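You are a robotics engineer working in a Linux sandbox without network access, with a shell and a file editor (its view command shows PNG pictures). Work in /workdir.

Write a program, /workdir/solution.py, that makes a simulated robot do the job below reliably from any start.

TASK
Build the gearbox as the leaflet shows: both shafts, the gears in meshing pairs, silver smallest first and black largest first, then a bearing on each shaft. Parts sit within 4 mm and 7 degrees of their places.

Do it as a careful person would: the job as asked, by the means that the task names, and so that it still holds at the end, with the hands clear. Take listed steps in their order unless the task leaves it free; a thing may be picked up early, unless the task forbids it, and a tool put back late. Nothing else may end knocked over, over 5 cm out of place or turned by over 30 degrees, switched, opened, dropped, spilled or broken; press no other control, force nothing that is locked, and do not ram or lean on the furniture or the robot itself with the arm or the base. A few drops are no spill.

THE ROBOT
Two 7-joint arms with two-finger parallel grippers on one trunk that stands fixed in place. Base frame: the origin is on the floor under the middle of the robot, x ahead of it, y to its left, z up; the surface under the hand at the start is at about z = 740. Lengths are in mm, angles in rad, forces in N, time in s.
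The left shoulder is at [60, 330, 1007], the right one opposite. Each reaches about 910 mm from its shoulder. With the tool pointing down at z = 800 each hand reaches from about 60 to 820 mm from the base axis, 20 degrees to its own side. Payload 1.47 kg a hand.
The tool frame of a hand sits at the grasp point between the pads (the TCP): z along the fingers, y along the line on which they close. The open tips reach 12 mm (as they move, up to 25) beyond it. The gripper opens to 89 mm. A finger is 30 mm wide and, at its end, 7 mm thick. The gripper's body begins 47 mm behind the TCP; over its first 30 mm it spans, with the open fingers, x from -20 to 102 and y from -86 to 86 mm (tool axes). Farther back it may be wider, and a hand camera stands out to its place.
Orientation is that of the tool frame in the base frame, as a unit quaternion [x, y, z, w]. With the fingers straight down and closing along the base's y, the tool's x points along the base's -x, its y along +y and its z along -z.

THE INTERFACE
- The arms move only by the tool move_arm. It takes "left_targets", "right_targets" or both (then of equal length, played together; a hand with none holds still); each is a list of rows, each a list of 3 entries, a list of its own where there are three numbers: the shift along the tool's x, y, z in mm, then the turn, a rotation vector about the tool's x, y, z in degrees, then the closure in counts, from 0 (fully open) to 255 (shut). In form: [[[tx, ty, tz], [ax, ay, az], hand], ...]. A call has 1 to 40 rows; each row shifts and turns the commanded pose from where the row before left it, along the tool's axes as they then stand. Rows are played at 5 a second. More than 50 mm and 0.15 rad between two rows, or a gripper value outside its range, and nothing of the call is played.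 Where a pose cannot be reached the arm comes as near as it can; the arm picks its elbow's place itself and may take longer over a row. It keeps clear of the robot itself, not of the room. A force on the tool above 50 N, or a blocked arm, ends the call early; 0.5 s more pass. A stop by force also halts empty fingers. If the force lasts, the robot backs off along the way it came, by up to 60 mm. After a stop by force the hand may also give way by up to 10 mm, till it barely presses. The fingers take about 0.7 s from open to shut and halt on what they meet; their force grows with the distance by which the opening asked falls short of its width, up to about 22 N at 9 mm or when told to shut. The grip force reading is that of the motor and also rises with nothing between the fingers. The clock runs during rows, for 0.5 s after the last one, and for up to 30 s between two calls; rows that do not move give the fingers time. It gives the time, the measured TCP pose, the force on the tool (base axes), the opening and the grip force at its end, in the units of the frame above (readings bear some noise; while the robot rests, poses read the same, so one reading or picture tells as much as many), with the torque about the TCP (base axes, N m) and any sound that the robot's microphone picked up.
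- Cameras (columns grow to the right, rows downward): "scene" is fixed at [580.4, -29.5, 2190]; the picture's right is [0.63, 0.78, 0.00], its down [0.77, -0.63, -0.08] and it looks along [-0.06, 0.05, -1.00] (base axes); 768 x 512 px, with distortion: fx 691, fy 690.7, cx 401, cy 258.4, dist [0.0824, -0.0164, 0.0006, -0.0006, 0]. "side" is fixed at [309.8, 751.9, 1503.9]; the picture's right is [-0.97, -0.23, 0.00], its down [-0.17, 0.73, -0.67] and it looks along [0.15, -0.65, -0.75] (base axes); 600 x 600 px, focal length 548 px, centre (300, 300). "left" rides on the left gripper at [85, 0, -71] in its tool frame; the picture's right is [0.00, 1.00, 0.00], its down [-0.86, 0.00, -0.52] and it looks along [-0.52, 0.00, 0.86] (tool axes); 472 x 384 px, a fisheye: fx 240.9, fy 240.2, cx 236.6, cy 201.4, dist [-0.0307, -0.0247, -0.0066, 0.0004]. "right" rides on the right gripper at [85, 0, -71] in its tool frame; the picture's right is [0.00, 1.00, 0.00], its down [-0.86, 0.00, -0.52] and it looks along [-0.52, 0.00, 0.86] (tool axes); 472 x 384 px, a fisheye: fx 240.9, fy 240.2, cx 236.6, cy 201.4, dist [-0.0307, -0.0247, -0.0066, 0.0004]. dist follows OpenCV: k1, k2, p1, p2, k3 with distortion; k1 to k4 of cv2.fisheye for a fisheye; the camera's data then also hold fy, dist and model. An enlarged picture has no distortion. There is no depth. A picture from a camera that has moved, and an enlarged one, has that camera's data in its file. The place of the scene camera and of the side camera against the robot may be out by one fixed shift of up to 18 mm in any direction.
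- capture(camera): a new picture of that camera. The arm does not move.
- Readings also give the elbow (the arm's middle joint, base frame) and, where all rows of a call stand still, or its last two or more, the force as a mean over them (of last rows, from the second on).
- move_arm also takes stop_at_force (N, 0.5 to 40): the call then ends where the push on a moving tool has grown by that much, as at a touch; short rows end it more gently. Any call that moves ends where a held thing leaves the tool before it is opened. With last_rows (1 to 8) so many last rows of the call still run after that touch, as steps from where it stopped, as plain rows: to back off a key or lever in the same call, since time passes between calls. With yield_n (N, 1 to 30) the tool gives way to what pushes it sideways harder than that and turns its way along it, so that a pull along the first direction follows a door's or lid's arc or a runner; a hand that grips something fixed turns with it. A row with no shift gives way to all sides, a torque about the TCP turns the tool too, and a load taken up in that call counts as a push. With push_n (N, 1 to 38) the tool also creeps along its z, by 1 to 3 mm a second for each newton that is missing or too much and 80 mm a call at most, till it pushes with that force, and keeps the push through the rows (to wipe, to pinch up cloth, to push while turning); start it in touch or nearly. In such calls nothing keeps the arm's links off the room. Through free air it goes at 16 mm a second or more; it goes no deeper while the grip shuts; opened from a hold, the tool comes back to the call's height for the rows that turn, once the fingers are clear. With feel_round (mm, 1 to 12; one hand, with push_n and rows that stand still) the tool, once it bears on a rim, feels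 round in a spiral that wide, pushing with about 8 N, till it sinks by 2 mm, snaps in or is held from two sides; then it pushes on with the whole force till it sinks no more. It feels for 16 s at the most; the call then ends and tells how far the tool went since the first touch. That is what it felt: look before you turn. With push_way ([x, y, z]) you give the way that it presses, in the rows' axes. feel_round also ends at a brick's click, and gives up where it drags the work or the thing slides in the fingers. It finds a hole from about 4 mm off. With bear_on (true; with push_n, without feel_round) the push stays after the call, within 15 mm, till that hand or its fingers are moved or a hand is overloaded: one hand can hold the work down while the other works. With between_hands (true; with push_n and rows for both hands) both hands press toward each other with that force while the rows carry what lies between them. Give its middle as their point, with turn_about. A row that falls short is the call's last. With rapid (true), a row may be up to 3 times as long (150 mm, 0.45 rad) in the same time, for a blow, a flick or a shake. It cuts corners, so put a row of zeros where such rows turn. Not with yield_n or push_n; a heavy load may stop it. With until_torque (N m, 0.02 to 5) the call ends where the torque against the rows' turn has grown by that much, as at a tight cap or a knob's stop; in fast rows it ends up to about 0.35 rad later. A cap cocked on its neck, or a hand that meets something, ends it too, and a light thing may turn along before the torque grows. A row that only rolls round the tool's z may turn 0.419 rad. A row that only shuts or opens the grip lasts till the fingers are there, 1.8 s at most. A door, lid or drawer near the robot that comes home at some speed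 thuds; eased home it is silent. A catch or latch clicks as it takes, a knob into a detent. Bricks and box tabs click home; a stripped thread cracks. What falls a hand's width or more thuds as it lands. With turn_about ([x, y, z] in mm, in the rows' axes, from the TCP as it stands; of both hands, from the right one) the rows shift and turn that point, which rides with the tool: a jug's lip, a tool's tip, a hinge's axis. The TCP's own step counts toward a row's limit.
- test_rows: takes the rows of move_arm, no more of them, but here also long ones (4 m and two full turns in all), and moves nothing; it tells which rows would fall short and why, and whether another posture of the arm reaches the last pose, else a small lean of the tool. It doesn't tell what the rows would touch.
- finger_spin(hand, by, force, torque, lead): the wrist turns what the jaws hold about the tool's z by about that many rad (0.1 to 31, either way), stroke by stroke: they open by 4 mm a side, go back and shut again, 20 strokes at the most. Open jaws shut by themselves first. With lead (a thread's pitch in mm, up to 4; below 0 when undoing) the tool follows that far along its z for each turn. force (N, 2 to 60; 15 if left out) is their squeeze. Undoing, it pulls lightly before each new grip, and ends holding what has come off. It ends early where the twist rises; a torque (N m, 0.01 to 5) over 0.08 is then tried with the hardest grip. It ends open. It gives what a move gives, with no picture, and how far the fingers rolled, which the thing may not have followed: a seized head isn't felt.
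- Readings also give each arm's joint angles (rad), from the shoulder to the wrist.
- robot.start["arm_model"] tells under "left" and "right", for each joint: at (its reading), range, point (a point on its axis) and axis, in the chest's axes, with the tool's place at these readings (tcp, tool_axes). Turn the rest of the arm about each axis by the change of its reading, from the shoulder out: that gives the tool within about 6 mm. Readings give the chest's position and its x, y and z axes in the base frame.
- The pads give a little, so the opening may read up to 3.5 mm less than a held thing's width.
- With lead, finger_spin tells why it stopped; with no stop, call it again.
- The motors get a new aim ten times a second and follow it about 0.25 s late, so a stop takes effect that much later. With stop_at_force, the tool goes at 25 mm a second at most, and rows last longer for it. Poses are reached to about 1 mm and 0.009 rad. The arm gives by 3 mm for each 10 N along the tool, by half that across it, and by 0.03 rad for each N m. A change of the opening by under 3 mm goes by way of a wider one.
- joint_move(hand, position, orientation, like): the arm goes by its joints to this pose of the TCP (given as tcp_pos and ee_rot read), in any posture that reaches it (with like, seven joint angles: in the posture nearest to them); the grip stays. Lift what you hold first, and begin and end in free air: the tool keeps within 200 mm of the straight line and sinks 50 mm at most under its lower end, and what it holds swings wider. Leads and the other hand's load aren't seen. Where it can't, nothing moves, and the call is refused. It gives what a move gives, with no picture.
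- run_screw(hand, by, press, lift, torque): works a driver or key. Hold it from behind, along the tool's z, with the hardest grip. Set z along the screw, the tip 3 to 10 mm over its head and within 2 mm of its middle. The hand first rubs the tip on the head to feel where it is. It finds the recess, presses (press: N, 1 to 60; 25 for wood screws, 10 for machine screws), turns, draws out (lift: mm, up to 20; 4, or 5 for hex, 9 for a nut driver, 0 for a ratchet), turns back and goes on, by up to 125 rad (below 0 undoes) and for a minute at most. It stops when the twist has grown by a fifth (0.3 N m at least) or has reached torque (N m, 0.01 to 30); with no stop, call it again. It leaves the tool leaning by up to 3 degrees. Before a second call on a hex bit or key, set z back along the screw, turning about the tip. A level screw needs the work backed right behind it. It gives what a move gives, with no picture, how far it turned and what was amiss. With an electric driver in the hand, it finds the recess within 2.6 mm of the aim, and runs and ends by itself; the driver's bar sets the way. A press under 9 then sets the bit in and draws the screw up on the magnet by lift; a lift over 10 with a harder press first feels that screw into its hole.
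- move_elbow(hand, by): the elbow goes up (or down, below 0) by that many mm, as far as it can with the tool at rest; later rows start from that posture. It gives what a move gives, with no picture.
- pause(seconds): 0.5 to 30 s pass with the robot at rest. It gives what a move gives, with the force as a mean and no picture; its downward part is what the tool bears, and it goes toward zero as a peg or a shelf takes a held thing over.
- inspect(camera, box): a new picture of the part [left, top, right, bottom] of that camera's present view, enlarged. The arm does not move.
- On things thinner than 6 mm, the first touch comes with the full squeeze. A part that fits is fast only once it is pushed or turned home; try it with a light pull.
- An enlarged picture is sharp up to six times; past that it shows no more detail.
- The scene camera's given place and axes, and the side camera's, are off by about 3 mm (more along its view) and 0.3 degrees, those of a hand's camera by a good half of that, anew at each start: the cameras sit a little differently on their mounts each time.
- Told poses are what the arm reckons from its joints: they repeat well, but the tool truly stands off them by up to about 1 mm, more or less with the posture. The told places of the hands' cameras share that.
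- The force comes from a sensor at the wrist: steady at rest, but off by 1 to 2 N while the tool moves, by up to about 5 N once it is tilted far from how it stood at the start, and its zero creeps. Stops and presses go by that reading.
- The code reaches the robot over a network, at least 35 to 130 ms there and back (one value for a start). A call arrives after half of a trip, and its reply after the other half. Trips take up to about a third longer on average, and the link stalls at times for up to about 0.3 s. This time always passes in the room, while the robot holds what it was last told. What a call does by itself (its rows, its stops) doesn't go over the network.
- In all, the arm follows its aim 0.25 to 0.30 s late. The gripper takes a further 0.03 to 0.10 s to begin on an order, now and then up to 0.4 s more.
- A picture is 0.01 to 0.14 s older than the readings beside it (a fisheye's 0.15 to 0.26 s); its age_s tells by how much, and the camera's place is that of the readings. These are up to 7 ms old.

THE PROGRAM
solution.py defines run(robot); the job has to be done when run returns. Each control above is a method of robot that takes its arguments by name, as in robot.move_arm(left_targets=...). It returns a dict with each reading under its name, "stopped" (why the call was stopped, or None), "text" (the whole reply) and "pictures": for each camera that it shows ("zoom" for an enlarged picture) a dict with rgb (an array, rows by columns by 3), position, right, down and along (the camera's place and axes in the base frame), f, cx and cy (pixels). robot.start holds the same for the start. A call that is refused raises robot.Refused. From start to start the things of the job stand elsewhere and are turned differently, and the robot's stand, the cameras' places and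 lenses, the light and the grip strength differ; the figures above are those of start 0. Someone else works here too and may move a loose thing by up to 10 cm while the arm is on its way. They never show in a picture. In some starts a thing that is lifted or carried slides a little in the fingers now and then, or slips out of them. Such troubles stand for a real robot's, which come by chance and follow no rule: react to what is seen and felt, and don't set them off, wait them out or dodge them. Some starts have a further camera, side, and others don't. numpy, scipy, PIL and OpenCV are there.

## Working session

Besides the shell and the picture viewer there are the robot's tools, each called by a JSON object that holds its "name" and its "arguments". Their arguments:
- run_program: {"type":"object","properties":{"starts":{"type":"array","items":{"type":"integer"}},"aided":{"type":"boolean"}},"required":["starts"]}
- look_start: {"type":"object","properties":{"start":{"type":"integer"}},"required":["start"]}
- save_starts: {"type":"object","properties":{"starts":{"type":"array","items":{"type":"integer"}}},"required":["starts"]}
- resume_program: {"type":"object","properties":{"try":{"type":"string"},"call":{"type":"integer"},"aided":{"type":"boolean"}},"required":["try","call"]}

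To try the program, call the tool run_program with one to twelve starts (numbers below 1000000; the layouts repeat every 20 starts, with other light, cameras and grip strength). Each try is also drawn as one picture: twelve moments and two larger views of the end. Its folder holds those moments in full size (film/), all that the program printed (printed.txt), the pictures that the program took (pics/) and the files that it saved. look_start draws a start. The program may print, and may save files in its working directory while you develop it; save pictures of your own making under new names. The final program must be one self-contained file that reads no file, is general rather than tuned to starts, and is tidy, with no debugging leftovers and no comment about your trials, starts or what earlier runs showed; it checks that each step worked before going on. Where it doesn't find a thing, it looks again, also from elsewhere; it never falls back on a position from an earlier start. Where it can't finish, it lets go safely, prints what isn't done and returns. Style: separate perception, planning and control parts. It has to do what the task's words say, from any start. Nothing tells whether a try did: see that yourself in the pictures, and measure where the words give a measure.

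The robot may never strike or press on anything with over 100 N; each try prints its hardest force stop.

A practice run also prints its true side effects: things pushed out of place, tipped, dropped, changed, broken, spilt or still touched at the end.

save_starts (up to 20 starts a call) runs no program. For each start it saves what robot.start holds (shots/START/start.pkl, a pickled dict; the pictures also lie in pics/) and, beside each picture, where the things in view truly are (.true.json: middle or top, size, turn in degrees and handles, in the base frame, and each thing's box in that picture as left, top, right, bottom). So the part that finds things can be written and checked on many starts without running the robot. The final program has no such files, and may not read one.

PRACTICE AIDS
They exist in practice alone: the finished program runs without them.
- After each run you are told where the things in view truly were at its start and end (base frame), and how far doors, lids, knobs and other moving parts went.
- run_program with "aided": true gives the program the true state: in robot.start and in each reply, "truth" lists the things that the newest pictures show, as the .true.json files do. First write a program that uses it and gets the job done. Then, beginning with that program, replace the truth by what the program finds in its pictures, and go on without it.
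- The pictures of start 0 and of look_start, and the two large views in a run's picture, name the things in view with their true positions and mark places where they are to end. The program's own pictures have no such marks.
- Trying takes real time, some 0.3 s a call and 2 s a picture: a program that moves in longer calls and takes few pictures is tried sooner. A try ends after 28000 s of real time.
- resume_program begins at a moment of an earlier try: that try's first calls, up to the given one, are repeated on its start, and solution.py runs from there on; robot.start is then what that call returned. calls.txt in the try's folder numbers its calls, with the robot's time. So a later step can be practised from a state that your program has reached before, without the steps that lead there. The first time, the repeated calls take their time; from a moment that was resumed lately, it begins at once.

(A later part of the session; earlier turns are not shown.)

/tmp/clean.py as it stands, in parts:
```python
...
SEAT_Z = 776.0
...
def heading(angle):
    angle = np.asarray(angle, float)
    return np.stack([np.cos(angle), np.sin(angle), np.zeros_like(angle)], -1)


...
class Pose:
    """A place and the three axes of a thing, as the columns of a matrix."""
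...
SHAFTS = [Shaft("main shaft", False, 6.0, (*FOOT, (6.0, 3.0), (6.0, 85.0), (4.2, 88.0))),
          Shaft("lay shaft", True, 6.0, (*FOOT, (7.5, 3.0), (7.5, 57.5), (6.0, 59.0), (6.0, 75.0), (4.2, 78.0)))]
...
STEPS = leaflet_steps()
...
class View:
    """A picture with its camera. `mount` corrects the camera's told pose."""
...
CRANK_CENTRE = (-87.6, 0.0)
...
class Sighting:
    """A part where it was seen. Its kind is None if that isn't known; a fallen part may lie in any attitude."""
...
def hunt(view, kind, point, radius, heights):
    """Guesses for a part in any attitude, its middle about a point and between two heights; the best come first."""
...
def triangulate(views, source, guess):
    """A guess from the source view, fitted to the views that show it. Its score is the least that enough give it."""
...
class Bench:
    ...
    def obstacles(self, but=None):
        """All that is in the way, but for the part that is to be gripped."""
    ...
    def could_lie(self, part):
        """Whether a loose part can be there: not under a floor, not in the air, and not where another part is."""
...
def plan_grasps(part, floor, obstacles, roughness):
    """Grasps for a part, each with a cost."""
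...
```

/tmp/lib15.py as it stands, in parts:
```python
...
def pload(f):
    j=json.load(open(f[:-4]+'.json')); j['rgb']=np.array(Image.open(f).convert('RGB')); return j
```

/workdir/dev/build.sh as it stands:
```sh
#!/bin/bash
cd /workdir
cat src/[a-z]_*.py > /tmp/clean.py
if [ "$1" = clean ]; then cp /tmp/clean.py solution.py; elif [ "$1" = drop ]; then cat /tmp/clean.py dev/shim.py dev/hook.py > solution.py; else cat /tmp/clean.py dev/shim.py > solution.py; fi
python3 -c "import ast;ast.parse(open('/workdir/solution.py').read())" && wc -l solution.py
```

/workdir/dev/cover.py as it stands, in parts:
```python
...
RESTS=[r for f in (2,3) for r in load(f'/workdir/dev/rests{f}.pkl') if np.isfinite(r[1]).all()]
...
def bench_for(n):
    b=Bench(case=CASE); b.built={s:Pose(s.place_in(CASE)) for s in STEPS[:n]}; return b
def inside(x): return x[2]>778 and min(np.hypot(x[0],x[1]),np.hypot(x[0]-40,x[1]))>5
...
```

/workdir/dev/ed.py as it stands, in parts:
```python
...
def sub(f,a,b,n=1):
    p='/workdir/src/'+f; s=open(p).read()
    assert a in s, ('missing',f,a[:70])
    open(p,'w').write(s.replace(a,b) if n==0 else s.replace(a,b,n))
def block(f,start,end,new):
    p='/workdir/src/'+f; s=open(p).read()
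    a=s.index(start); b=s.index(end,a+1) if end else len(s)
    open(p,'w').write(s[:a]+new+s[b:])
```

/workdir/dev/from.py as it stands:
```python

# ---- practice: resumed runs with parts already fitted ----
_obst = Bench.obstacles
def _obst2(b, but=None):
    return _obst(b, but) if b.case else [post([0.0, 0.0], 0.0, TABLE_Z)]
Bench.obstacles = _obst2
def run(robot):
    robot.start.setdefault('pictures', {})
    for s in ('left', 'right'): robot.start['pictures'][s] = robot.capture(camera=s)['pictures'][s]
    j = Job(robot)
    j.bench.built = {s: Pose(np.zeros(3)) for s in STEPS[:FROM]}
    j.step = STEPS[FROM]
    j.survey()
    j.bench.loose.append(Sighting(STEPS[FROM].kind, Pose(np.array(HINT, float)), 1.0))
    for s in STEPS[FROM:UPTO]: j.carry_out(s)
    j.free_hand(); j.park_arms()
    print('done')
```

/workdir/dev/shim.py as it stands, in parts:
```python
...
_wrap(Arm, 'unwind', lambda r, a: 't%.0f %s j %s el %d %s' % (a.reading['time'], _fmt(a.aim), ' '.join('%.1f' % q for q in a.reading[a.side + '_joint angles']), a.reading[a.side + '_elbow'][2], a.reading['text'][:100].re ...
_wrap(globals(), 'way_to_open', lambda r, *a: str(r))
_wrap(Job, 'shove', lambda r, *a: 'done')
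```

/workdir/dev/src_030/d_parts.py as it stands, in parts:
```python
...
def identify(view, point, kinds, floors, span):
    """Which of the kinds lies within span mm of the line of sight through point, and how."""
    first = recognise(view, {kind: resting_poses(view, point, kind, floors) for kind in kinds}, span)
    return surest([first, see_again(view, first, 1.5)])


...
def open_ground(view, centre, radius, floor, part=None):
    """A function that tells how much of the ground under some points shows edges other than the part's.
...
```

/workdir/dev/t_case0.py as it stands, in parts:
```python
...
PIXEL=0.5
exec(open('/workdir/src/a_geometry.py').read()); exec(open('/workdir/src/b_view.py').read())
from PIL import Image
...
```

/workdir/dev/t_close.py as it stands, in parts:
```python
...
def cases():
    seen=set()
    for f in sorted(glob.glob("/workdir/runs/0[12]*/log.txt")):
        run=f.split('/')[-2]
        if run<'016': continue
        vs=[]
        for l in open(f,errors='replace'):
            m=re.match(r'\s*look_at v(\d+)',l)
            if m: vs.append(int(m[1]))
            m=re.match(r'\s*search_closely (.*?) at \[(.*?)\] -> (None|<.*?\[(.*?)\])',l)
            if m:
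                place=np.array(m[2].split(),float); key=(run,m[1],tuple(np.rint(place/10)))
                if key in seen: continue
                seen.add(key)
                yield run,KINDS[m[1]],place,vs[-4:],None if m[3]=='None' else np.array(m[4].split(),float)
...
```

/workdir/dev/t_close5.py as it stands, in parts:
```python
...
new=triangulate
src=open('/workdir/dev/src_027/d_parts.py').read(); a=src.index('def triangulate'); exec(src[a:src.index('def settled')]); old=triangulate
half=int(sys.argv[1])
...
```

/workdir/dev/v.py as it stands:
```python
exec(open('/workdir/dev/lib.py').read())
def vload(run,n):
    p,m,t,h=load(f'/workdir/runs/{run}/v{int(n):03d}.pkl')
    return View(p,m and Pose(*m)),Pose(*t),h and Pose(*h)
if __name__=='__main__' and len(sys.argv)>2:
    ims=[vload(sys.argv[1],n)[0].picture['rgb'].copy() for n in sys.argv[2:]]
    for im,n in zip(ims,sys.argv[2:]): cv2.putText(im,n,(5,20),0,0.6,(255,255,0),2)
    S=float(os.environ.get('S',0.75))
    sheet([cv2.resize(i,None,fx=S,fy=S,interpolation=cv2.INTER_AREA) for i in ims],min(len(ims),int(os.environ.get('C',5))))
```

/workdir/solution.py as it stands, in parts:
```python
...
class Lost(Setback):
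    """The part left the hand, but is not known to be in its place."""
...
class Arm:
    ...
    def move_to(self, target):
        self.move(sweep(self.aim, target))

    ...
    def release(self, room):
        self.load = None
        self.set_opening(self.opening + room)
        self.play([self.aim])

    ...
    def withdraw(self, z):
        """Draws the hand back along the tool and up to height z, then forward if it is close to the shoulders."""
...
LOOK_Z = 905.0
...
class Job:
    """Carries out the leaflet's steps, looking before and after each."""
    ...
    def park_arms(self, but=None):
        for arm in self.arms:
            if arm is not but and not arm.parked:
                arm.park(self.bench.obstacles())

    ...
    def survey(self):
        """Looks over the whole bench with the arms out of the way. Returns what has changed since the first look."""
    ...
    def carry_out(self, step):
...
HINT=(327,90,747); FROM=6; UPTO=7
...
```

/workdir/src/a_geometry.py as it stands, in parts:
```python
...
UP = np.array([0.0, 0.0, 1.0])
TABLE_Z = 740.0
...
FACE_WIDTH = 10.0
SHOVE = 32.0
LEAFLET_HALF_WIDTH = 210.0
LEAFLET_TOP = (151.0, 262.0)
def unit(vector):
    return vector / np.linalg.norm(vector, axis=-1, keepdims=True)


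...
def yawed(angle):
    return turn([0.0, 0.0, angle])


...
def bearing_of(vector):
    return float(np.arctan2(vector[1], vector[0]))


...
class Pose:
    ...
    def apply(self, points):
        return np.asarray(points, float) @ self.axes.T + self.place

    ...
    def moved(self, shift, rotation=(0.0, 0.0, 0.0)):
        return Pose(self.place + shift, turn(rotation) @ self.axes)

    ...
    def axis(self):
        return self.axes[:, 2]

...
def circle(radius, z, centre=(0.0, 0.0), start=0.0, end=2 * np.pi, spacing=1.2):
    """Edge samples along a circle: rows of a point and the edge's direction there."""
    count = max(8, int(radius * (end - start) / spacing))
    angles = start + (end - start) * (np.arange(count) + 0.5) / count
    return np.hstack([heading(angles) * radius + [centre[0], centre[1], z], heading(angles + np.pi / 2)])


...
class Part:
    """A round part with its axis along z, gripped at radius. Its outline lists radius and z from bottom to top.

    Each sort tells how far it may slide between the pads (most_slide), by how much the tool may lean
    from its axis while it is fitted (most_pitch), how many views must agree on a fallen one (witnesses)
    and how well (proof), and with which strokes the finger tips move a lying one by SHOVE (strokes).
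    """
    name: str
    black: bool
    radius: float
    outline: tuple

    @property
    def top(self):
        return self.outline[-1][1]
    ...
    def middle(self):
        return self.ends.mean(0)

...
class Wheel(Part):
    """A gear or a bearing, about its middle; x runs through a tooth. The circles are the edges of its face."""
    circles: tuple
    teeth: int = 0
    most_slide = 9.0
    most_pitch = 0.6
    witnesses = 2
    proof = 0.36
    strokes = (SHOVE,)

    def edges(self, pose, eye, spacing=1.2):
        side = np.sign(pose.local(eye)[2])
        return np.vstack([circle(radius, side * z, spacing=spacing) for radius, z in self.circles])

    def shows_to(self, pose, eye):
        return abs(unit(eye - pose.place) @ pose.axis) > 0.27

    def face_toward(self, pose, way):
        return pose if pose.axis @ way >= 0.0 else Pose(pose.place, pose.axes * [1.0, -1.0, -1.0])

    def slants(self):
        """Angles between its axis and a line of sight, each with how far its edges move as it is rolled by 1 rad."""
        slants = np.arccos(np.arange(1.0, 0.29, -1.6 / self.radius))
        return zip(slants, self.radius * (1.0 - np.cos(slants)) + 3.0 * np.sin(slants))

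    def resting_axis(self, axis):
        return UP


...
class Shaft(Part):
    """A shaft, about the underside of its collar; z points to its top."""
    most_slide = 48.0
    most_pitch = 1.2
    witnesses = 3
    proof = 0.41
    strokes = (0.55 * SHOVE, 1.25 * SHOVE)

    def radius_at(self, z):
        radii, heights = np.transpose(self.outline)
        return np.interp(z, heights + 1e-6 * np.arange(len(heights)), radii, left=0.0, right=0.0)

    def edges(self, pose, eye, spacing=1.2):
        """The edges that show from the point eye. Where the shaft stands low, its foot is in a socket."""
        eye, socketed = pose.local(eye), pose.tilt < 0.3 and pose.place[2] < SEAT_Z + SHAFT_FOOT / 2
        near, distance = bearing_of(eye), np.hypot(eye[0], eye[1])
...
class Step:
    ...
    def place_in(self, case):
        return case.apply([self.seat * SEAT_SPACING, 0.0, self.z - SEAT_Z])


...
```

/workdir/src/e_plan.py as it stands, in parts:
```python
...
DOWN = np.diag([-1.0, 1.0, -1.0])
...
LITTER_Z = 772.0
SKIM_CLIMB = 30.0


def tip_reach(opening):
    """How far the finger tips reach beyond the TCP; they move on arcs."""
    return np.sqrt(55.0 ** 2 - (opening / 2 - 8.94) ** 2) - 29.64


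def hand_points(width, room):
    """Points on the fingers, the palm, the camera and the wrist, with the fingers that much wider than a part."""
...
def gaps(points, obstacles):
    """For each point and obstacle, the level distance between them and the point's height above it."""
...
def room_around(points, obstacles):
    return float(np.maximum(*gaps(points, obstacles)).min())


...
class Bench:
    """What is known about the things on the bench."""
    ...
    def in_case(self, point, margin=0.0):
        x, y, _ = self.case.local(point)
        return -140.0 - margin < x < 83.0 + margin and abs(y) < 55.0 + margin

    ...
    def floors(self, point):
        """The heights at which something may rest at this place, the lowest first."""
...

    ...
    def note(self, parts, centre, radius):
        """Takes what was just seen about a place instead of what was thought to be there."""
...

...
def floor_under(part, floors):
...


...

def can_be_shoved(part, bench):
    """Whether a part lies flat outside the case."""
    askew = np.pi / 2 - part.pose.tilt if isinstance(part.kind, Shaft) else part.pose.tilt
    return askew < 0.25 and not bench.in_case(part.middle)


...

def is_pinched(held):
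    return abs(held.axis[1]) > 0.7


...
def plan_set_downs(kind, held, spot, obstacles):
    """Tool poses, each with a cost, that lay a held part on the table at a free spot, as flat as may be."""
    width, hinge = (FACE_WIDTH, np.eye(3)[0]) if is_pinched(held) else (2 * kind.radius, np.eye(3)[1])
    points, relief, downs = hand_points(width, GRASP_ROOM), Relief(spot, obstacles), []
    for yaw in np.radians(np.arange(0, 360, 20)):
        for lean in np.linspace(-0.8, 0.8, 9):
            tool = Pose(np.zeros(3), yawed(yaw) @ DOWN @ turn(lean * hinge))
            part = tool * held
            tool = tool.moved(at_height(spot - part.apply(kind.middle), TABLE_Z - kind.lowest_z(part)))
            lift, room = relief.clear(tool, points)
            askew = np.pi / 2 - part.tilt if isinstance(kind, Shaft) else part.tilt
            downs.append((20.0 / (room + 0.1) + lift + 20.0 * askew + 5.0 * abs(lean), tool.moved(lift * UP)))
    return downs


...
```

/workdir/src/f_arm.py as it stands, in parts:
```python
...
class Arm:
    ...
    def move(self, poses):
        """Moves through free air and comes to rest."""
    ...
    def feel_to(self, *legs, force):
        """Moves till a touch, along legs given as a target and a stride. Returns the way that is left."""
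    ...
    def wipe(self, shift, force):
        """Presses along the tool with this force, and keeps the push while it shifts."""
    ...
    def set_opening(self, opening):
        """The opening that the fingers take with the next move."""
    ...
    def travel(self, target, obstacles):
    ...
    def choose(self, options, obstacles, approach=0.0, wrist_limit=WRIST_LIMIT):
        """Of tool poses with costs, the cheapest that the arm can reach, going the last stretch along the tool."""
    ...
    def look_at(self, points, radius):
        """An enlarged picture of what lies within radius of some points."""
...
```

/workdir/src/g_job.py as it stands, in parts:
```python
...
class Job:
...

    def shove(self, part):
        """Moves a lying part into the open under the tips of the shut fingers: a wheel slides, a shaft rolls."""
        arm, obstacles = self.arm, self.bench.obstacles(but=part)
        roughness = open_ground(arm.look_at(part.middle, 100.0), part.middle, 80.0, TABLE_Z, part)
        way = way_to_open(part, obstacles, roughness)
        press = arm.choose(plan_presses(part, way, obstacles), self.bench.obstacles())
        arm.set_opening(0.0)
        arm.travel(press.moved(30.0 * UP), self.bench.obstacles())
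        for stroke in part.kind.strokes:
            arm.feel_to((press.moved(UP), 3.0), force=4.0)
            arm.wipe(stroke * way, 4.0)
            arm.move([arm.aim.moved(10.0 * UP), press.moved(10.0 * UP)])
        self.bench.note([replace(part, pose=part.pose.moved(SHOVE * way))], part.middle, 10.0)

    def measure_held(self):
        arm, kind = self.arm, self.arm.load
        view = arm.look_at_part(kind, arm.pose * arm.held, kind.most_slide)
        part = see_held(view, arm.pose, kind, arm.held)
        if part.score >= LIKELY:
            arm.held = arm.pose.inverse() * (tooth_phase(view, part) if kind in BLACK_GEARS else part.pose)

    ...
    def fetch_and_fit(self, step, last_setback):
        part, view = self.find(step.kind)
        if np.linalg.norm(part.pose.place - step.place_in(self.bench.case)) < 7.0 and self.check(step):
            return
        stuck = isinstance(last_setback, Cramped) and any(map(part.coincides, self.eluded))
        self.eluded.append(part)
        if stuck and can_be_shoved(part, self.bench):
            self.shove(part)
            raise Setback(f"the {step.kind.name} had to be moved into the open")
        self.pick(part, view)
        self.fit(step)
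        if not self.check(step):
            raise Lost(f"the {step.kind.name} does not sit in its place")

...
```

{"name": "resume_program", "arguments": {"try": "030_start101", "call": 329}}

```text
start 101: the program ran to its end; ended at 855 s after 135 calls; force stops 0; side effects: none; picture: runs/032_start101/film.png
truly, at the start (base frame, mm): crankcase half middle [432.0, -43.0, 768.0], turned -86.0 degrees; main shaft middle [528.0, 237.0, 805.0], turned -90.0 degrees; smallest silver gear middle [271.0, 223.0, 747.0], turned 78.0 degrees; small silver gear middle [409.0, 163.0, 756.0], turned 55.0 degrees; large silver gear middle [287.0, -10.0, 747.0], turned -88.0 degrees; largest silver gear middle [471.0, 343.0, 747.0], turned -111.0 degrees; ball bearing middle [602.0, 302.0, 745.0], turned 65.0 degrees; lay shaft middle [542.0, -347.0, 800.0], turned -92.0 degrees; largest black gear middle [463.0, -336.0, 756.0], turned -150.0 degrees; large black gear middle [305.0, -115.0, 747.0], turned 90.0 degrees; small black gear middle [334.0, -356.0, 756.0], turned -34.0 degrees; smallest black gear middle [419.0, -439.0, 747.0], turned 60.0 degrees; ball bearing middle [676.0, -265.0, 745.0], turned 119.0 degrees; main shaft board middle [440.0, 195.0, 755.0], turned -90.0 degrees; lay shaft board middle [456.0, -302.0, 755.0], turned -92.0 degrees; pebble middle [562.0, 347.0, 742.0], turned -40.0 degrees
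truly, at the end (base frame, mm): crankcase half middle [432.0, -43.0, 768.0], turned -86.0 degrees; main shaft middle [433.0, -65.0, 810.0], turned -88.0 degrees; smallest silver gear middle [433.0, -65.0, 786.0], turned 149.0 degrees; small silver gear middle [433.0, -66.0, 800.0], turned 73.0 degrees; large silver gear middle [316.0, 74.0, 747.0], turned 64.0 degrees; largest silver gear middle [513.0, 376.0, 747.0], turned -111.0 degrees; ball bearing middle [602.0, 302.0, 745.0], turned 65.0 degrees; lay shaft middle [437.0, -105.0, 805.0], turned -88.0 degrees; largest black gear middle [437.0, -105.0, 786.0], turned 161.0 degrees; large black gear middle [437.0, -106.0, 800.0], turned 147.0 degrees; small black gear middle [350.0, -337.0, 756.0], turned -34.0 degrees; smallest black gear middle [445.0, -452.0, 747.0], turned 60.0 degrees; ball bearing middle [649.0, -275.0, 745.0], turned 120.0 degrees; fallen leaf middle [370.0, 530.0, 742.0], turned 153.0 degrees; fallen leaf middle [305.0, 442.0, 742.0], turned -125.0 degrees
truly, parts that move: choke knob slides from 0 (shut) to 13 (open) mm: 0 at the start, 0 to 0 on the way, 0 at the end
large silver gear 8.0 [326.62  90.16 747.  ] -> [315.62  74.36 747.  ] 19.3
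largest silver gear 8.0 [471.05 343.21 747.  ] -> [485.9  363.18 747.  ] 24.9
largest silver gear 14.0 [486.18 363.55 747.  ] -> [512.61 376.45 747.  ] 29.4
small black gear 8.0 [ 333.74 -356.39  756.  ] -> [ 349.66 -336.33  756.  ] 25.6
smallest black gear 4.0 [ 419.05 -438.69  747.  ] -> [ 425.31 -437.35  747.  ] 6.4
smallest black gear 8.0 [ 425.38 -437.51  747.  ] -> [ 445.3  -452.47  747.  ] 24.9
ball bearing 8.0 [ 676.2  -265.33  745.  ] -> [601.71 302.55 745.  ] 572.7
```

```bash
cd /workdir; cat > /tmp/t18.py <<'E'
exec(open('/workdir/dev/cover.py').read().split("if __name__")[0])
for n in range(2,11):
    kind=STEPS[n].kind; b=bench_for(n); out=[]
    for off in (1.0,0.66,0.33,0.0):
        x=np.array([CRANK_CENTRE[0],0,SEAT_Z+kind.top])+off*(46-kind.radius+1)*heading(1.0+n)
        part=Sighting(kind,Pose(x),1)
        out.append(len(plan_grasps(part,SEAT_Z,b.obstacles(),None)))
    print(STEPS[n],out)
E
python3 /tmp/t18.py; cat dev/rec.sh; grep -h "DROP\|slipped" runs/0{11,12,13,14,15,16,17,18,20,21,23}_*/printed.txt 2>/dev/null | wc -l
```

```text
smallest silver gear on the main seat [0, 56, 412, 442]
largest black gear on the lay seat [0, 0, 0, 4]
small silver gear on the main seat [0, 10, 151, 270]
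large black gear on the lay seat [0, 5, 26, 201]
large silver gear on the main seat [0, 50, 202, 646]
small black gear on the lay seat [0, 20, 122, 658]
largest silver gear on the main seat [0, 13, 60, 271]
smallest black gear on the lay seat [0, 24, 160, 270]
ball bearing on the main seat [0, 30, 383, 560]
#!/bin/bash
# rec.sh run: the recoveries in short
awk '/DROP|!! /{on=1} on&&/DROP|!! (pick|fit|find|fetch|choose|approach|play|check)|search_closely|approach|set_down|MISS|FAILED|survey|check OK|stopped/{print NR": "$0} /check OK/{on=0}' /workdir/runs/$1/log.txt | sed -e 's/  */ /g' -e 's/stopped in row \([0-9]*\).*/STOP/' -e 's/ of \[<[a-z ]*[^>]*>, <[a-z ]*\([^>]*\)>.*/ 2nd \1/' | cut -c1-${W:-230}
63
```

```bash
cd /workdir; python3 - <<'E'
exec(open('dev/ed.py').read())
A,D,P,F,G='a_geometry.py','d_parts.py','e_plan.py','f_arm.py','g_job.py'
sub(A,"""    and how well (proof), and with which strokes the finger tips move a lying one by SHOVE (strokes).
""","""    and how well (proof), and how the finger tips shove a lying one (strokes: a share of the way, a force).
""")
sub(A,"SHOVE = 32.0\n","")
sub(A,"    strokes = (SHOVE,)\n","    strokes = ((1.05, 12.0),)\n")
sub(A,"    strokes = (0.55 * SHOVE, 1.25 * SHOVE)\n","    strokes = ((0.55, 4.0), (1.25, 4.0))\n")
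sub(P,"SKIM_CLIMB = 30.0\n","SKIM_CLIMB = 30.0\nSHOVE = 32.0\n")
block(P,"def can_be_shoved(","def is_pinched(",'''def askew(kind, pose):
    """By what angle a part is off from lying flat."""
    return np.pi / 2 - pose.tilt if isinstance(kind, Shaft) else pose.tilt


def plan_shove(part, floor, obstacles, roughness):
    """The level shift that brings a lying part onto the freest ground; a shaft rolls only across its axis."""
    kind, pose = part.kind, part.pose
    if isinstance(kind, Shaft):
        across = unit(np.cross(UP, pose.axis))
        shifts, body = np.outer([SHOVE, -SHOVE], across), np.linspace(*pose.apply(kind.ends), 12)
        surroundings = np.vstack([body + out * across for out in np.arange(-24.0, 24.1, 4.0)])
    else:
        shifts = np.vstack([share * SHOVE * heading(np.radians(np.arange(0, 360, 15))) for share in (0.25, 0.5, 0.75, 1.0)])
        body, *rings = (part.middle + circle(kind.radius + out, 0.0, spacing=4.0)[:, :3] for out in (-1, 4, 9, 14, 19))
        surroundings = np.vstack(rings)
    obstacles = [obstacle for obstacle in obstacles if obstacle[5] > floor + 1.0]

    def crowding(points):
        return np.mean(gaps(points, obstacles)[0].min(1) < 0.0) + (roughness(points) if roughness else 0.0)

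    return min(shifts, key=lambda shift: crowding(surroundings + shift)
               + sum(crowding(body + share * shift) for share in (0.33, 0.67, 1.0)))


def plan_presses(part, shift, obstacles):
    """Poses, each with a cost, in which the shut fingers' tips bear on a lying part that is to be shifted."""
    kind, points, presses = part.kind, hand_points(0.0, 0.0), []
    if isinstance(kind, Shaft):
        crest = part.middle + kind.radius_at(kind.middle[2]) * UP + 6.0 * unit(shift)
        holds = [(along, yaw) for along in (-10.0, 0.0, 10.0) for yaw in (0.0, np.pi)]
    else:
        crest, holds = part.middle + kind.top * UP, [(0.0, yaw) for yaw in np.radians(np.arange(0, 360, 15))]
    for along, yaw in holds:
        tool = Pose(crest + along * part.pose.axis + tip_reach(0.0) * UP, yawed(bearing_of(shift) + yaw) @ DOWN)
        room = min(room_around(tool.apply(points) + share * shift, obstacles) for share in (0.0, 0.6, 1.2))
        if room > -3.0:
            presses.append((20.0 / (room + 4.0) + 0.3 * abs(along), tool))
    return presses


''')
sub(P,"""            askew = np.pi / 2 - part.tilt if isinstance(kind, Shaft) else part.tilt
            downs.append((20.0 / (room + 0.1) + lift + 20.0 * askew + 5.0 * abs(lean), tool.moved(lift * UP)))
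""","""            cost = 20.0 / (room + 0.1) + lift + 20.0 * askew(kind, part) + 5.0 * abs(lean)
            downs.append((cost, tool.moved(lift * UP)))
""")
block(G,"    def shove(","    def measure_held(",'''    def shove(self, part):
        """Moves a lying part into the open under the tips of the shut fingers: a wheel slides, a shaft rolls."""
        arm, bench, obstacles = self.arm, self.bench, self.bench.obstacles(but=part)
        floor = floor_under(part, bench.floors(part.middle))
        roughness = open_ground(arm.look_at(part.middle, 100.0), part.middle, 85.0, floor, part)
        shift = plan_shove(part, floor, obstacles, None if bench.in_case(part.middle) else roughness)
        press = arm.choose(plan_presses(part, shift, obstacles), bench.obstacles())
        arm.set_opening(0.0)
        arm.travel(press.moved(30.0 * UP), bench.obstacles())
        for share, force in part.kind.strokes:
            arm.feel_to((press.moved(UP), 3.0), force=4.0)
            arm.wipe(share * shift, force)
            arm.move([arm.aim.moved(10.0 * UP), press.moved(10.0 * UP)])
        bench.note([replace(part, pose=part.pose.moved(shift))], part.middle, 10.0)

''')
sub(G,"        if stuck and can_be_shoved(part, self.bench):","        if stuck and askew(step.kind, part.pose) < 0.15:")
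E
sed -i "s/'way_to_open'/'plan_shove'/" dev/shim.py
cat > /tmp/t17.py <<'E'
exec(open('/workdir/dev/cover.py').read().split("if __name__")[0])
case=Pose(np.array([433.3,-65.3,776.]),yawed(np.radians(-85.5)))
b=Bench(case=case); b.built={s:Pose(s.place_in(case)) for s in STEPS[:6]}
for n in (371,380,390,400,409,419):
    v=View(pload(f'/workdir/runs/030_start101/pics/{n}_zoom.png'))
    part=identify(v,np.array([327,90,754.]),[STEPS[6].kind],[740.,749.],9.0)
    r=open_ground(v,part.middle,85.0,TABLE_Z,part); t=time.time()
    w=plan_shove(part,TABLE_Z,b.obstacles(),r); print(n,part.pose.place,round(part.score,2),w,len(plan_presses(part,w,b.obstacles())),'%.1fs'%(time.time()-t))
def trial(n,x,ax=np.eye(3)):
    kind=STEPS[n].kind; b=bench_for(n); out=[]
    for _ in range(3):
        part=Sighting(kind,Pose(x,ax),1); floor=floor_under(part,b.floors(x))
        g=len(plan_grasps(part,floor,b.obstacles(),None)); out.append(g)
        if g: break
        s=plan_shove(part,floor,b.obstacles(),None); p=len(plan_presses(part,s,b.obstacles())); out+=[x[:2],s[:2],p]
        if not p: break
        x=x+0.9*s
    print(STEPS[n],*out)
for n in range(2,11):
    kind=STEPS[n].kind
    trial(n,np.array([CRANK_CENTRE[0],0,SEAT_Z+kind.top])+(46-kind.radius+1)*heading(1.0+n))
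print('pocket')
k=0
for n,x,ax in RESTS:
    x=x+[0,0,0.4]
    if inside(x) and Pose(x,ax).tilt<0.15:
        b=bench_for(n); part=Sighting(STEPS[n].kind,Pose(x,ax),1)
        if not plan_grasps(part,floor_under(part,b.floors(x)),b.obstacles(),None): trial(n,x,ax); k+=1
        if k>12: break
E
timeout 500 python3 /tmp/t17.py
```

```text
371 [328.53  89.95 746.54] 0.83 [-16.   -27.71   0.  ] 24 0.3s
380 [328.35  90.75 746.32] 0.8 [-16.   -27.71   0.  ] 24 0.2s
390 [326.78  88.16 746.51] 0.76 [-22.63 -22.63   0.  ] 24 0.3s
400 [325.09  89.4  746.48] 0.83 [-16.   -27.71   0.  ] 24 0.3s
409 [327.36  88.56 747.24] 0.77 [-22.63 -22.63   0.  ] 24 0.2s
419 [327.62  88.43 746.29] 0.79 [-22.63 -22.63   0.  ] 24 0.3s
smallest silver gear on the main seat 0 [-119.28    4.52] [24.  0.] 24 376
largest black gear on the lay seat 0 [-99.37 -13.62] [2.07 7.73] 24 0 [-97.5   -6.67] [-6.93  4.  ] 24 0 [-103.74   -3.07] [0. 8.] 24
small silver gear on the main seat 0 [-79.37 -27.81] [-6.21 23.18] 24 208
large black gear on the lay seat 0 [-67.44  -5.87] [-23.18   6.21] 24 187
large silver gear on the main seat 0 [-68.    17.08] [-20.78 -12.  ] 24 369
small black gear on the lay seat 0 [-91.09  23.74] [ -0. -24.] 24 406
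largest silver gear on the main seat 0 [-108.56    9.48] [ 20.78 -12.  ] 24 176
smallest black gear on the lay seat 0 [-110.25  -14.69] [20.78 12.  ] 24 215
ball bearing on the main seat 0 [-87.46 -31.  ] [ 6.21 23.18] 18 276
pocket
smallest silver gear on the main seat 0 [-22.2   12.62] [27.71 16.  ] 6 15
smallest silver gear on the main seat 0 [18.21 10.41] [-5.66  5.66] 0
smallest silver gear on the main seat 0 [ 60.83 -17.06] [-22.63  22.63] 0
smallest silver gear on the main seat 0 [54.54 28.51] [-32.   0.] 4 10
smallest silver gear on the main seat 0 [ 59.45 -20.86] [-30.91  -8.28] 6 11
smallest silver gear on the main seat 0 [-10.14  32.22] [  8.28 -30.91] 0
small silver gear on the main seat 0 [  3.2  -31.58] [ 22.63 -22.63] 16 0 [ 23.56 -51.95] [ -0. -32.] 24 118
small silver gear on the main seat 0 [-3.86 31.44] [22.63 22.63] 16 0 [16.51 51.81] [ 0. 32.] 24 112
small silver gear on the main seat 0 [  6.23 -31.36] [-22.63 -22.63] 0
ball bearing on the main seat 0 [ 3.99 30.91] [ 8.28 30.91] 0
ball bearing on the main seat 0 [  3.75 -29.59] [ 16.   -27.71] 0
ball bearing on the main seat 0 [ 9.59 33.46] [16.   27.71] 0
largest black gear on the lay seat 0 [-84.09   3.75] [0. 8.] 24 0 [-84.09  10.95] [-20.78 -12.  ] 24 0 [-102.79    0.15] [5.66 5.66] 24
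```

```bash
cd /workdir; python3 - <<'E'
exec(open('dev/ed.py').read())
P='e_plan.py'
block(P,"def plan_shove(","def plan_presses(",'''def plan_shove(part, floor, obstacles, roughness):
    """The level shift that brings a lying part onto the freest ground; a shaft rolls only across its axis."""
    kind, pose = part.kind, part.pose
    if isinstance(kind, Shaft):
        across = unit(np.cross(UP, pose.axis))
        shifts, body = np.outer([SHOVE, -SHOVE], across), np.linspace(*pose.apply(kind.ends), 12)
        surroundings = np.vstack([body + out * across for out in np.arange(-24.0, 24.1, 4.0)])
    else:
        ways = heading(np.radians(np.arange(0, 360, 15)))
        shifts = np.vstack([length * ways for length in np.arange(SHOVE, 3.0, -4.0)])
        body, *rings = (part.middle + circle(kind.radius + out, 0.0, spacing=4.0)[:, :3] for out in (-1, 4, 9, 14, 19))
        surroundings = np.vstack(rings)
    obstacles = [obstacle for obstacle in obstacles if obstacle[5] > floor + 1.0]

    def gap(points):
        return gaps(points, obstacles)[0].min()

    def cost(shift):
        path = np.vstack([body + share * shift for share in np.linspace(0.125, 1.0, 8)])
        blocked = gap(path) < min(gap(body), 0.0) - 1.0
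        rough = roughness(surroundings + shift) + 3.0 * roughness(path) if roughness else 0.0
        return 10.0 * blocked + 4.0 / (4.0 + np.clip(gap(body + shift), 0.0, 25.0)) + rough

    return min(shifts, key=cost)


''')
E
cat >> /tmp/t17.py <<'E'
E
timeout 560 python3 /tmp/t17.py; grep -n "way_to_open\|roll_out\|find <" runs/025_start81/log.txt | cut -c1-200 | head; grep -n "survey" runs/025_start81/log.txt | cut -c1-250
```

```text
371 [328.53  89.95 746.54] 0.83 [-22.63 -22.63   0.  ] 24 0.4s
380 [328.35  90.75 746.32] 0.8 [-22.63 -22.63   0.  ] 24 0.4s
390 [326.78  88.16 746.51] 0.76 [-22.63 -22.63   0.  ] 24 0.4s
400 [325.09  89.4  746.48] 0.83 [-16.   -27.71   0.  ] 24 0.4s
409 [327.36  88.56 747.24] 0.77 [-22.63 -22.63   0.  ] 24 0.4s
419 [327.62  88.43 746.29] 0.79 [-22.63 -22.63   0.  ] 24 0.4s
smallest silver gear on the main seat 0 [-119.28    4.52] [32.  0.] 24 452
largest black gear on the lay seat 0 [-99.37 -13.62] [11.31 11.31] 24 0 [-89.18  -3.44] [1.04 3.86] 24 2
small silver gear on the main seat 0 [-79.37 -27.81] [-8.28 30.91] 24 270
large black gear on the lay seat 0 [-67.44  -5.87] [-19.32   5.18] 24 90
large silver gear on the main seat 0 [-68.    17.08] [-19.8 -19.8] 24 606
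small black gear on the lay seat 0 [-91.09  23.74] [  6.21 -23.18] 24 398
largest silver gear on the main seat 0 [-108.56    9.48] [ 20.78 -12.  ] 24 176
smallest black gear on the lay seat 0 [-110.25  -14.69] [24.25 14.  ] 24 271
ball bearing on the main seat 0 [-87.46 -31.  ] [ 0. 32.] 16 570
pocket
smallest silver gear on the main seat 0 [-22.2   12.62] [24.25 14.  ] 0
smallest silver gear on the main seat 0 [18.21 10.41] [ 4.14 15.45] 0
smallest silver gear on the main seat 0 [ 60.83 -17.06] [-30.91  -8.28] 0
smallest silver gear on the main seat 0 [54.54 28.51] [-28.   0.] 2 6
smallest silver gear on the main seat 0 [ 59.45 -20.86] [-27.05  -7.25] 2 13
smallest silver gear on the main seat 0 [-10.14  32.22] [27.05 -7.25] 2 7
small silver gear on the main seat 0 [  3.2  -31.58] [-8.  0.] 12 0 [ -4.   -31.58] [8. 0.] 6 0 [  3.2  -31.58] [-8.  0.] 12
small silver gear on the main seat 0 [-3.86 31.44] [8. 0.] 8 0 [ 3.34 31.44] [-12.   0.] 12 0 [-7.46 31.44] [12.  0.] 6
small silver gear on the main seat 0 [  6.23 -31.36] [-12.   0.] 6 0 [ -4.57 -31.36] [12.  0.] 10 0 [  6.23 -31.36] [-12.   0.] 6
ball bearing on the main seat 0 [ 3.99 30.91] [30.91  8.28] 0
ball bearing on the main seat 0 [  3.75 -29.59] [-32.   0.] 0
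ball bearing on the main seat 0 [ 9.59 33.46] [30.91  8.28] 0
largest black gear on the lay seat 0 [-84.09   3.75] [-2.83 -2.83] 24 0 [-86.63   1.21] [-2.   -3.46] 24 0 [-88.43  -1.91] [2.   3.46] 24
51:  find <main shaft [634.32 123.05 749.78] tilt 87.1 yaw -16.5 sc 0.66>
66:  find <main shaft [633.9  122.98 749.81] tilt 87.1 yaw -160.2 sc 0.64>
76:  roll_out done
97:  find <main shaft [593.13 117.93 749.36] tilt 87.2 yaw -160.6 sc 0.57>
127:  find <main shaft [579.44 112.34 749.73] tilt 87.6 yaw -14.2 sc 0.59>
162:  find <main shaft [486.63 196.71 758.49] tilt 87.4 yaw -131.5 sc 0.54>
10:  survey case <[433.64 -65.38 776.  ] tilt 0.0 yaw -85.7> leaflet <[650.43  89.85 740.  ] tilt 0.0 yaw -0.5> shift [-1.88 -2.73 -4.02]
```

```bash
cd /workdir; sed -n 60,70p runs/025_start81/log.txt | cut -c1-160; cat > /tmp/t19.py <<'E'
exec(open('/workdir/dev/v.py').read().split("if __name__")[0])
b=Bench(case=Pose(np.array([433.64,-65.38,776.]),yawed(np.radians(-85.7))),leaflet=Pose(np.array([650.43,89.85,740.]),yawed(np.radians(-0.5))))
kind=SHAFTS[0]; place=np.array([634,100,750.])
ns=[int(a) for a in sys.argv[1:]]
views=[vload('025_start81',n)[0] for n in ns]
part=max([triangulate(views,views[0],g) for g in hunt(views[0],kind,place,62,(745,795))[:8]],key=lambda p:p.score); print(part.pose.place,part.pose.axis,part.score,askew(kind,part.pose),b.could_lie(part))
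for v in views:
    s=plan_shove(part,740.,b.obstacles(),open_ground(v,part.middle,85.0,740.,part)); print(s,[round(c,1) for c,_ in plan_presses(part,s,b.obstacles())])
E
python3 /tmp/t19.py $(sed -n 55,65p runs/025_start81/log.txt | grep -o "look_at v[0-9]*" | tail -4 | sed 's/look_at v//')
```

```text
  look_at v018
  play l t384 n30 <[636.28 134.22 915.  ] tilt 0.0 yaw 90.0> err [-0.58  0.38 -0.5 ]/0.2 j 0.2 0.5 0.1 1.5 -0.1 1.1 1.9 el 1236 F [ 0. -0.  0.] op 88.8 
  look_at v019
  play l t388 n17 <[631.28  89.22 915.  ] tilt 0.0 yaw 0.0> err [-0.08 -0.22  0.1 ]/0.3 j 0.1 0.6 0.4 1.4 -0.2 1.2 0.5 el 1224 F [ 0. -0.  0.] op 88.8 
  look_at v020
  search_closely main shaft at [636.28  89.22 748.53] -> <main shaft [633.9  122.98 749.81] tilt 87.1 yaw -160.2 sc 0.64>  of [<main shaft [633.9  122.98 749.81
  find <main shaft [633.9  122.98 749.81] tilt 87.1 yaw -160.2 sc 0.64>
  play l t425 n29 <[630.43  88.68 808.75] tilt 0.0 yaw -175.8> err [ 0.37 -0.08  0.35]/0.4 j -0.2 0.9 0.8 1.5 -0.7 1.1 -2.3 el 1166 F [ 0. -0.  0.] op 0.0 
  play l t427 n10 <[630.43  88.68 779.75] tilt 0.0 yaw -175.8> err [ 0.57 -0.08  0.45]/0.4 j -0.2 0.9 0.8 1.5 -0.7 1.0 -2.3 el 1154 F [ 0. -0.  0.] op 0.0 
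  play l t431 n17 <[612.48  87.34 779.75] tilt 0.0 yaw -175.8> err [ 1.02 -0.64 -1.45]/0.5 j -0.2 0.9 0.8 1.6 -0.7 1.0 -2.2 el 1164 F [ 1. -2.  4.] op 0.0 
  play l t433 n5 <[630.43  88.68 788.75] tilt 0.0 yaw -175.8> err [-0.63  1.32 -2.65]/0.4 j -0.2 0.9 0.8 1.5 -0.7 1.0 -2.3 el 1158 F [ 0. -0.  0.] op 0.0 
[633.89 122.99 749.81] [ 0.07 -1.   -0.05] 0.6307166954429098 0.05010525725017567 True
[-31.91  -2.38   0.  ] [6.8, 4.5, 8.6]
[-31.91  -2.38   0.  ] [6.8, 4.5, 8.6]
[-31.91  -2.38   0.  ] [6.8, 4.5, 8.6]
[-31.91  -2.38   0.  ] [6.8, 4.5, 8.6]
```

```bash
cd /workdir; cat > dev/slide.py <<'E'

def run(robot):
    robot.start.setdefault('pictures', {})
    for s in ('left', 'right'): robot.start['pictures'][s] = robot.capture(camera=s)['pictures'][s]
    j = Job(robot)
    j.bench.built = {s: Pose(np.zeros(3)) for s in STEPS[:6]}
    j.step = STEPS[6]
    j.survey()
    # the large silver gear is put against the chamber's wall, by way of the program's own recovery
    fit = Job.fit
    def misplace(j, step):
        Job.fit = fit
        a, b = j.arm, j.bench
        spot = b.case.apply([CRANK_CENTRE[0], 0, step.kind.top + 1.0])
        goal = a.aim.moved(spot - (a.aim * a.held).place)
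        a.travel(goal.moved(60 * UP), b.obstacles()); a.feel_to((goal, 3.0), force=5.0); a.release(8.0); a.withdraw(LOOK_Z)
        a.set_opening(0.0); press = Pose(spot + (6 + tip_reach(0.0)) * UP, a.aim.axes)
        a.move_to(press.moved(40 * UP)); a.feel_to((press.moved(UP), 3.0), force=4.0); a.wipe(29.0 * a.aim.axes[:, 1], 12.0); a.withdraw(LOOK_Z)
        raise Lost('put into the chamber')
    Job.fit = misplace
    j.bench.loose.append(Sighting(STEPS[6].kind, Pose(np.array(HINT, float)), 1.0))
    for s in STEPS[6:8]: j.carry_out(s)
    j.park_arms()
E
dev/build.sh && (echo "HINT=(327,90,747); FROM=6; UPTO=7"; cat dev/from.py dev/slide.py) >> solution.py
```

```text
2219 solution.py
```

{"name": "resume_program", "arguments": {"try": "030_start101", "call": 329}}

```text
start 101: the program ran to its end; ended at 1352 s after 340 calls; force stops 0; side effects: none; picture: runs/033_start101/film.png
truly, at the start (base frame, mm): crankcase half middle [432.0, -43.0, 768.0], turned -86.0 degrees; main shaft middle [528.0, 237.0, 805.0], turned -90.0 degrees; smallest silver gear middle [271.0, 223.0, 747.0], turned 78.0 degrees; small silver gear middle [409.0, 163.0, 756.0], turned 55.0 degrees; large silver gear middle [287.0, -10.0, 747.0], turned -88.0 degrees; largest silver gear middle [471.0, 343.0, 747.0], turned -111.0 degrees; ball bearing middle [602.0, 302.0, 745.0], turned 65.0 degrees; lay shaft middle [542.0, -347.0, 800.0], turned -92.0 degrees; largest black gear middle [463.0, -336.0, 756.0], turned -150.0 degrees; large black gear middle [305.0, -115.0, 747.0], turned 90.0 degrees; small black gear middle [334.0, -356.0, 756.0], turned -34.0 degrees; smallest black gear middle [419.0, -439.0, 747.0], turned 60.0 degrees; ball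 bearing middle [676.0, -265.0, 745.0], turned 119.0 degrees; main shaft board middle [440.0, 195.0, 755.0], turned -90.0 degrees; lay shaft board middle [456.0, -302.0, 755.0], turned -92.0 degrees; pebble middle [562.0, 347.0, 742.0], turned -40.0 degrees
truly, at the end (base frame, mm): crankcase half middle [432.0, -43.0, 768.0], turned -86.0 degrees; main shaft middle [434.0, -65.0, 810.0], turned -87.0 degrees; smallest silver gear middle [434.0, -65.0, 786.0], turned 150.0 degrees; small silver gear middle [434.0, -65.0, 800.0], turned 73.0 degrees; large silver gear middle [434.0, -65.0, 814.0], turned -54.0 degrees; largest silver gear middle [471.0, 343.0, 747.0], turned -111.0 degrees; ball bearing middle [602.0, 302.0, 745.0], turned 65.0 degrees; lay shaft middle [437.0, -105.0, 805.0], turned -88.0 degrees; largest black gear middle [437.0, -105.0, 786.0], turned 161.0 degrees; large black gear middle [437.0, -106.0, 800.0], turned 145.0 degrees; small black gear middle [437.0, -106.0, 814.0], turned 161.0 degrees; smallest black gear middle [419.0, -439.0, 747.0], turned 60.0 degrees; ball bearing middle [676.0, -265.0, 745.0], turned 119.0 degrees; fallen leaf middle [370.0, 530.0, 742.0], turned 153.0 degrees; fallen leaf middle [305.0, 442.0, 742.0], turned -125.0 degrees
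truly, parts that move: choke knob slides from 0 (shut) to 13 (open) mm: 0 at the start, 0 to 0 on the way, 0 at the end
large silver gear on the main seat: the fingers met something on the way to the large silver gear
large silver gear on the main seat: the large silver gear had to be moved into the open
large silver gear on the main seat: put into the chamber
large silver gear on the main seat: the large silver gear slipped out of the fingers
large silver gear on the main seat: the large silver gear does not sit in its place
```

```bash
cd /workdir && awk 'length>120{print FILENAME": "FNR}' src/*.py; cp -r src dev/src_033; dev/build.sh clean; python3 /tmp/unused.py; wc -l solution.py; cat dev/rec.sh; dev/rec.sh 033_start101 | tail -80
```

```text
2156 solution.py
[]
resting_axis {'axis'}
shows_to {'pose', 'eye'}
face_toward {'way'}
state {'view'}
[]
undefined set()
2156 solution.py
#!/bin/bash
# rec.sh run: the recoveries in short
awk '/DROP|!! /{on=1} on&&/DROP|!! (pick|fit|find|fetch|choose|approach|play|check)|search_closely|approach|set_down|MISS|FAILED|survey|check OK|stopped/{print NR": "$0} /check OK/{on=0}' /workdir/runs/$1/log.txt | sed -e 's/  */ /g' -e 's/stopped in row \([0-9]*\).*/STOP/' -e 's/ of \[<[a-z ]*[^>]*>, <[a-z ]*\([^>]*\)>.*/ 2nd \1/' | cut -c1-${W:-230}
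21: !! pick Cramped('the fingers met something on the way to the large silver gear')
44: approach [<[309.63 68.49 766.02] tilt 0.0 yaw -82.7>, <large silver gear [309.88 66.5 747. ] tilt 0.0 yaw -87.5 sc 0.69>] w 42+16
63: check FAILED
82: search_closely large silver gear at [427.28 21.99 791. ] -> <large silver gear [425.91 21.97 782.64] tilt 5.1 yaw 87.7 sc 0.73> 2nd [406.83 17.37 761.77] tilt 67.7 yaw -168.9 sc 0.00
86: approach [<[427.52 22.8 802.87] tilt 5.1 yaw 26.1>, <large silver gear [425.91 21.97 782.64] tilt 5.1 yaw 87.7 sc 0.73>] w 42+16
90: !! play Lost('the large silver gear slipped out of the fingers')
91: !! pick Lost('the large silver gear slipped out of the fingers')
99: check FAILED
111: search_closely large silver gear at [423.3 19.47 783. ] -> <large silver gear [423.35 19.23 782.96] tilt 0.3 yaw -134.8 sc 0.76> 2nd [454.35 -8.87 769.26] tilt 76.8 yaw 89.6 sc 0.00
115: approach [<[424.88 20.62 801.97] tilt 0.3 yaw -139.6>, <large silver gear [423.35 19.23 782.96] tilt 0.3 yaw -134.8 sc 0.76>] w 42+8
129: play l t903 n20 <[434.89 -66.84 831.03] tilt 0.1 yaw 110.8> err [-0.09 0.44 53.67]/0.3 j -0.3 1.2 1.6 1.8 -1.2 1.5 -2.9 el 1121 F [-1. 0. 2.] op 41.1 STOP
130: push_home MISS
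139: play l t911 n19 <[433.09 -61.57 835.27] tilt 28.4 yaw 124.5> err [ 0.71 -0.33 48.53]/0.6 j -0.6 1.2 1.6 2.2 -1.6 1.0 -2.4 el 1103 F [-0. 1. 0.] op 41.1 STOP
140: push_home MISS
155: check FAILED
161: check FAILED
189: search_closely large silver gear at [434.82 -85.13 791. ] -> None 2nd [383.74 -84.63 739.95] tilt 69.5 yaw -43.6 sc 0.00
198: search_closely large silver gear at [426.87 22.18 791. ] -> None 2nd [380.37 16.81 762.85] tilt 67.1 yaw 34.5 sc 0.00
203: survey case <[434.01 -65.01 776. ] tilt 0.0 yaw -85.7> leaflet <[652.88 90.3 740. ] tilt 0.0 yaw -0.5> shift [ -3.13 -10.28 3.09]
242: search_closely large silver gear at [429. -82. 759.] -> None 2nd [433.93 -27.54 759.83] tilt 69.9 yaw -132.1 sc 0.00
253: search_closely large silver gear at [333. 107. 759.] -> None 2nd [364.84 96.73 789.6 ] tilt 89.1 yaw -169.3 sc 0.00
272: search_closely large silver gear at [435.52 -84.95 791. ] -> <large silver gear [440.19 -78.99 825.14] tilt 76.6 yaw 50.3 sc 0.55> 2nd [453.88 -23.44 758.47] tilt 73.3 yaw -82.2 sc 0.00
276: approach [<[437.02 -87.67 846.96] tilt 48.1 yaw 134.8>, <large silver gear [440.19 -78.99 825.14] tilt 76.6 yaw 50.3 sc 0.55>] w 42+16
296: check OK large silver gear on the main seat <[434. -64.81 814.45] tilt 0.1 yaw 21.6> off [0.03 0.13 0.45] cpu 253 mem 392
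```

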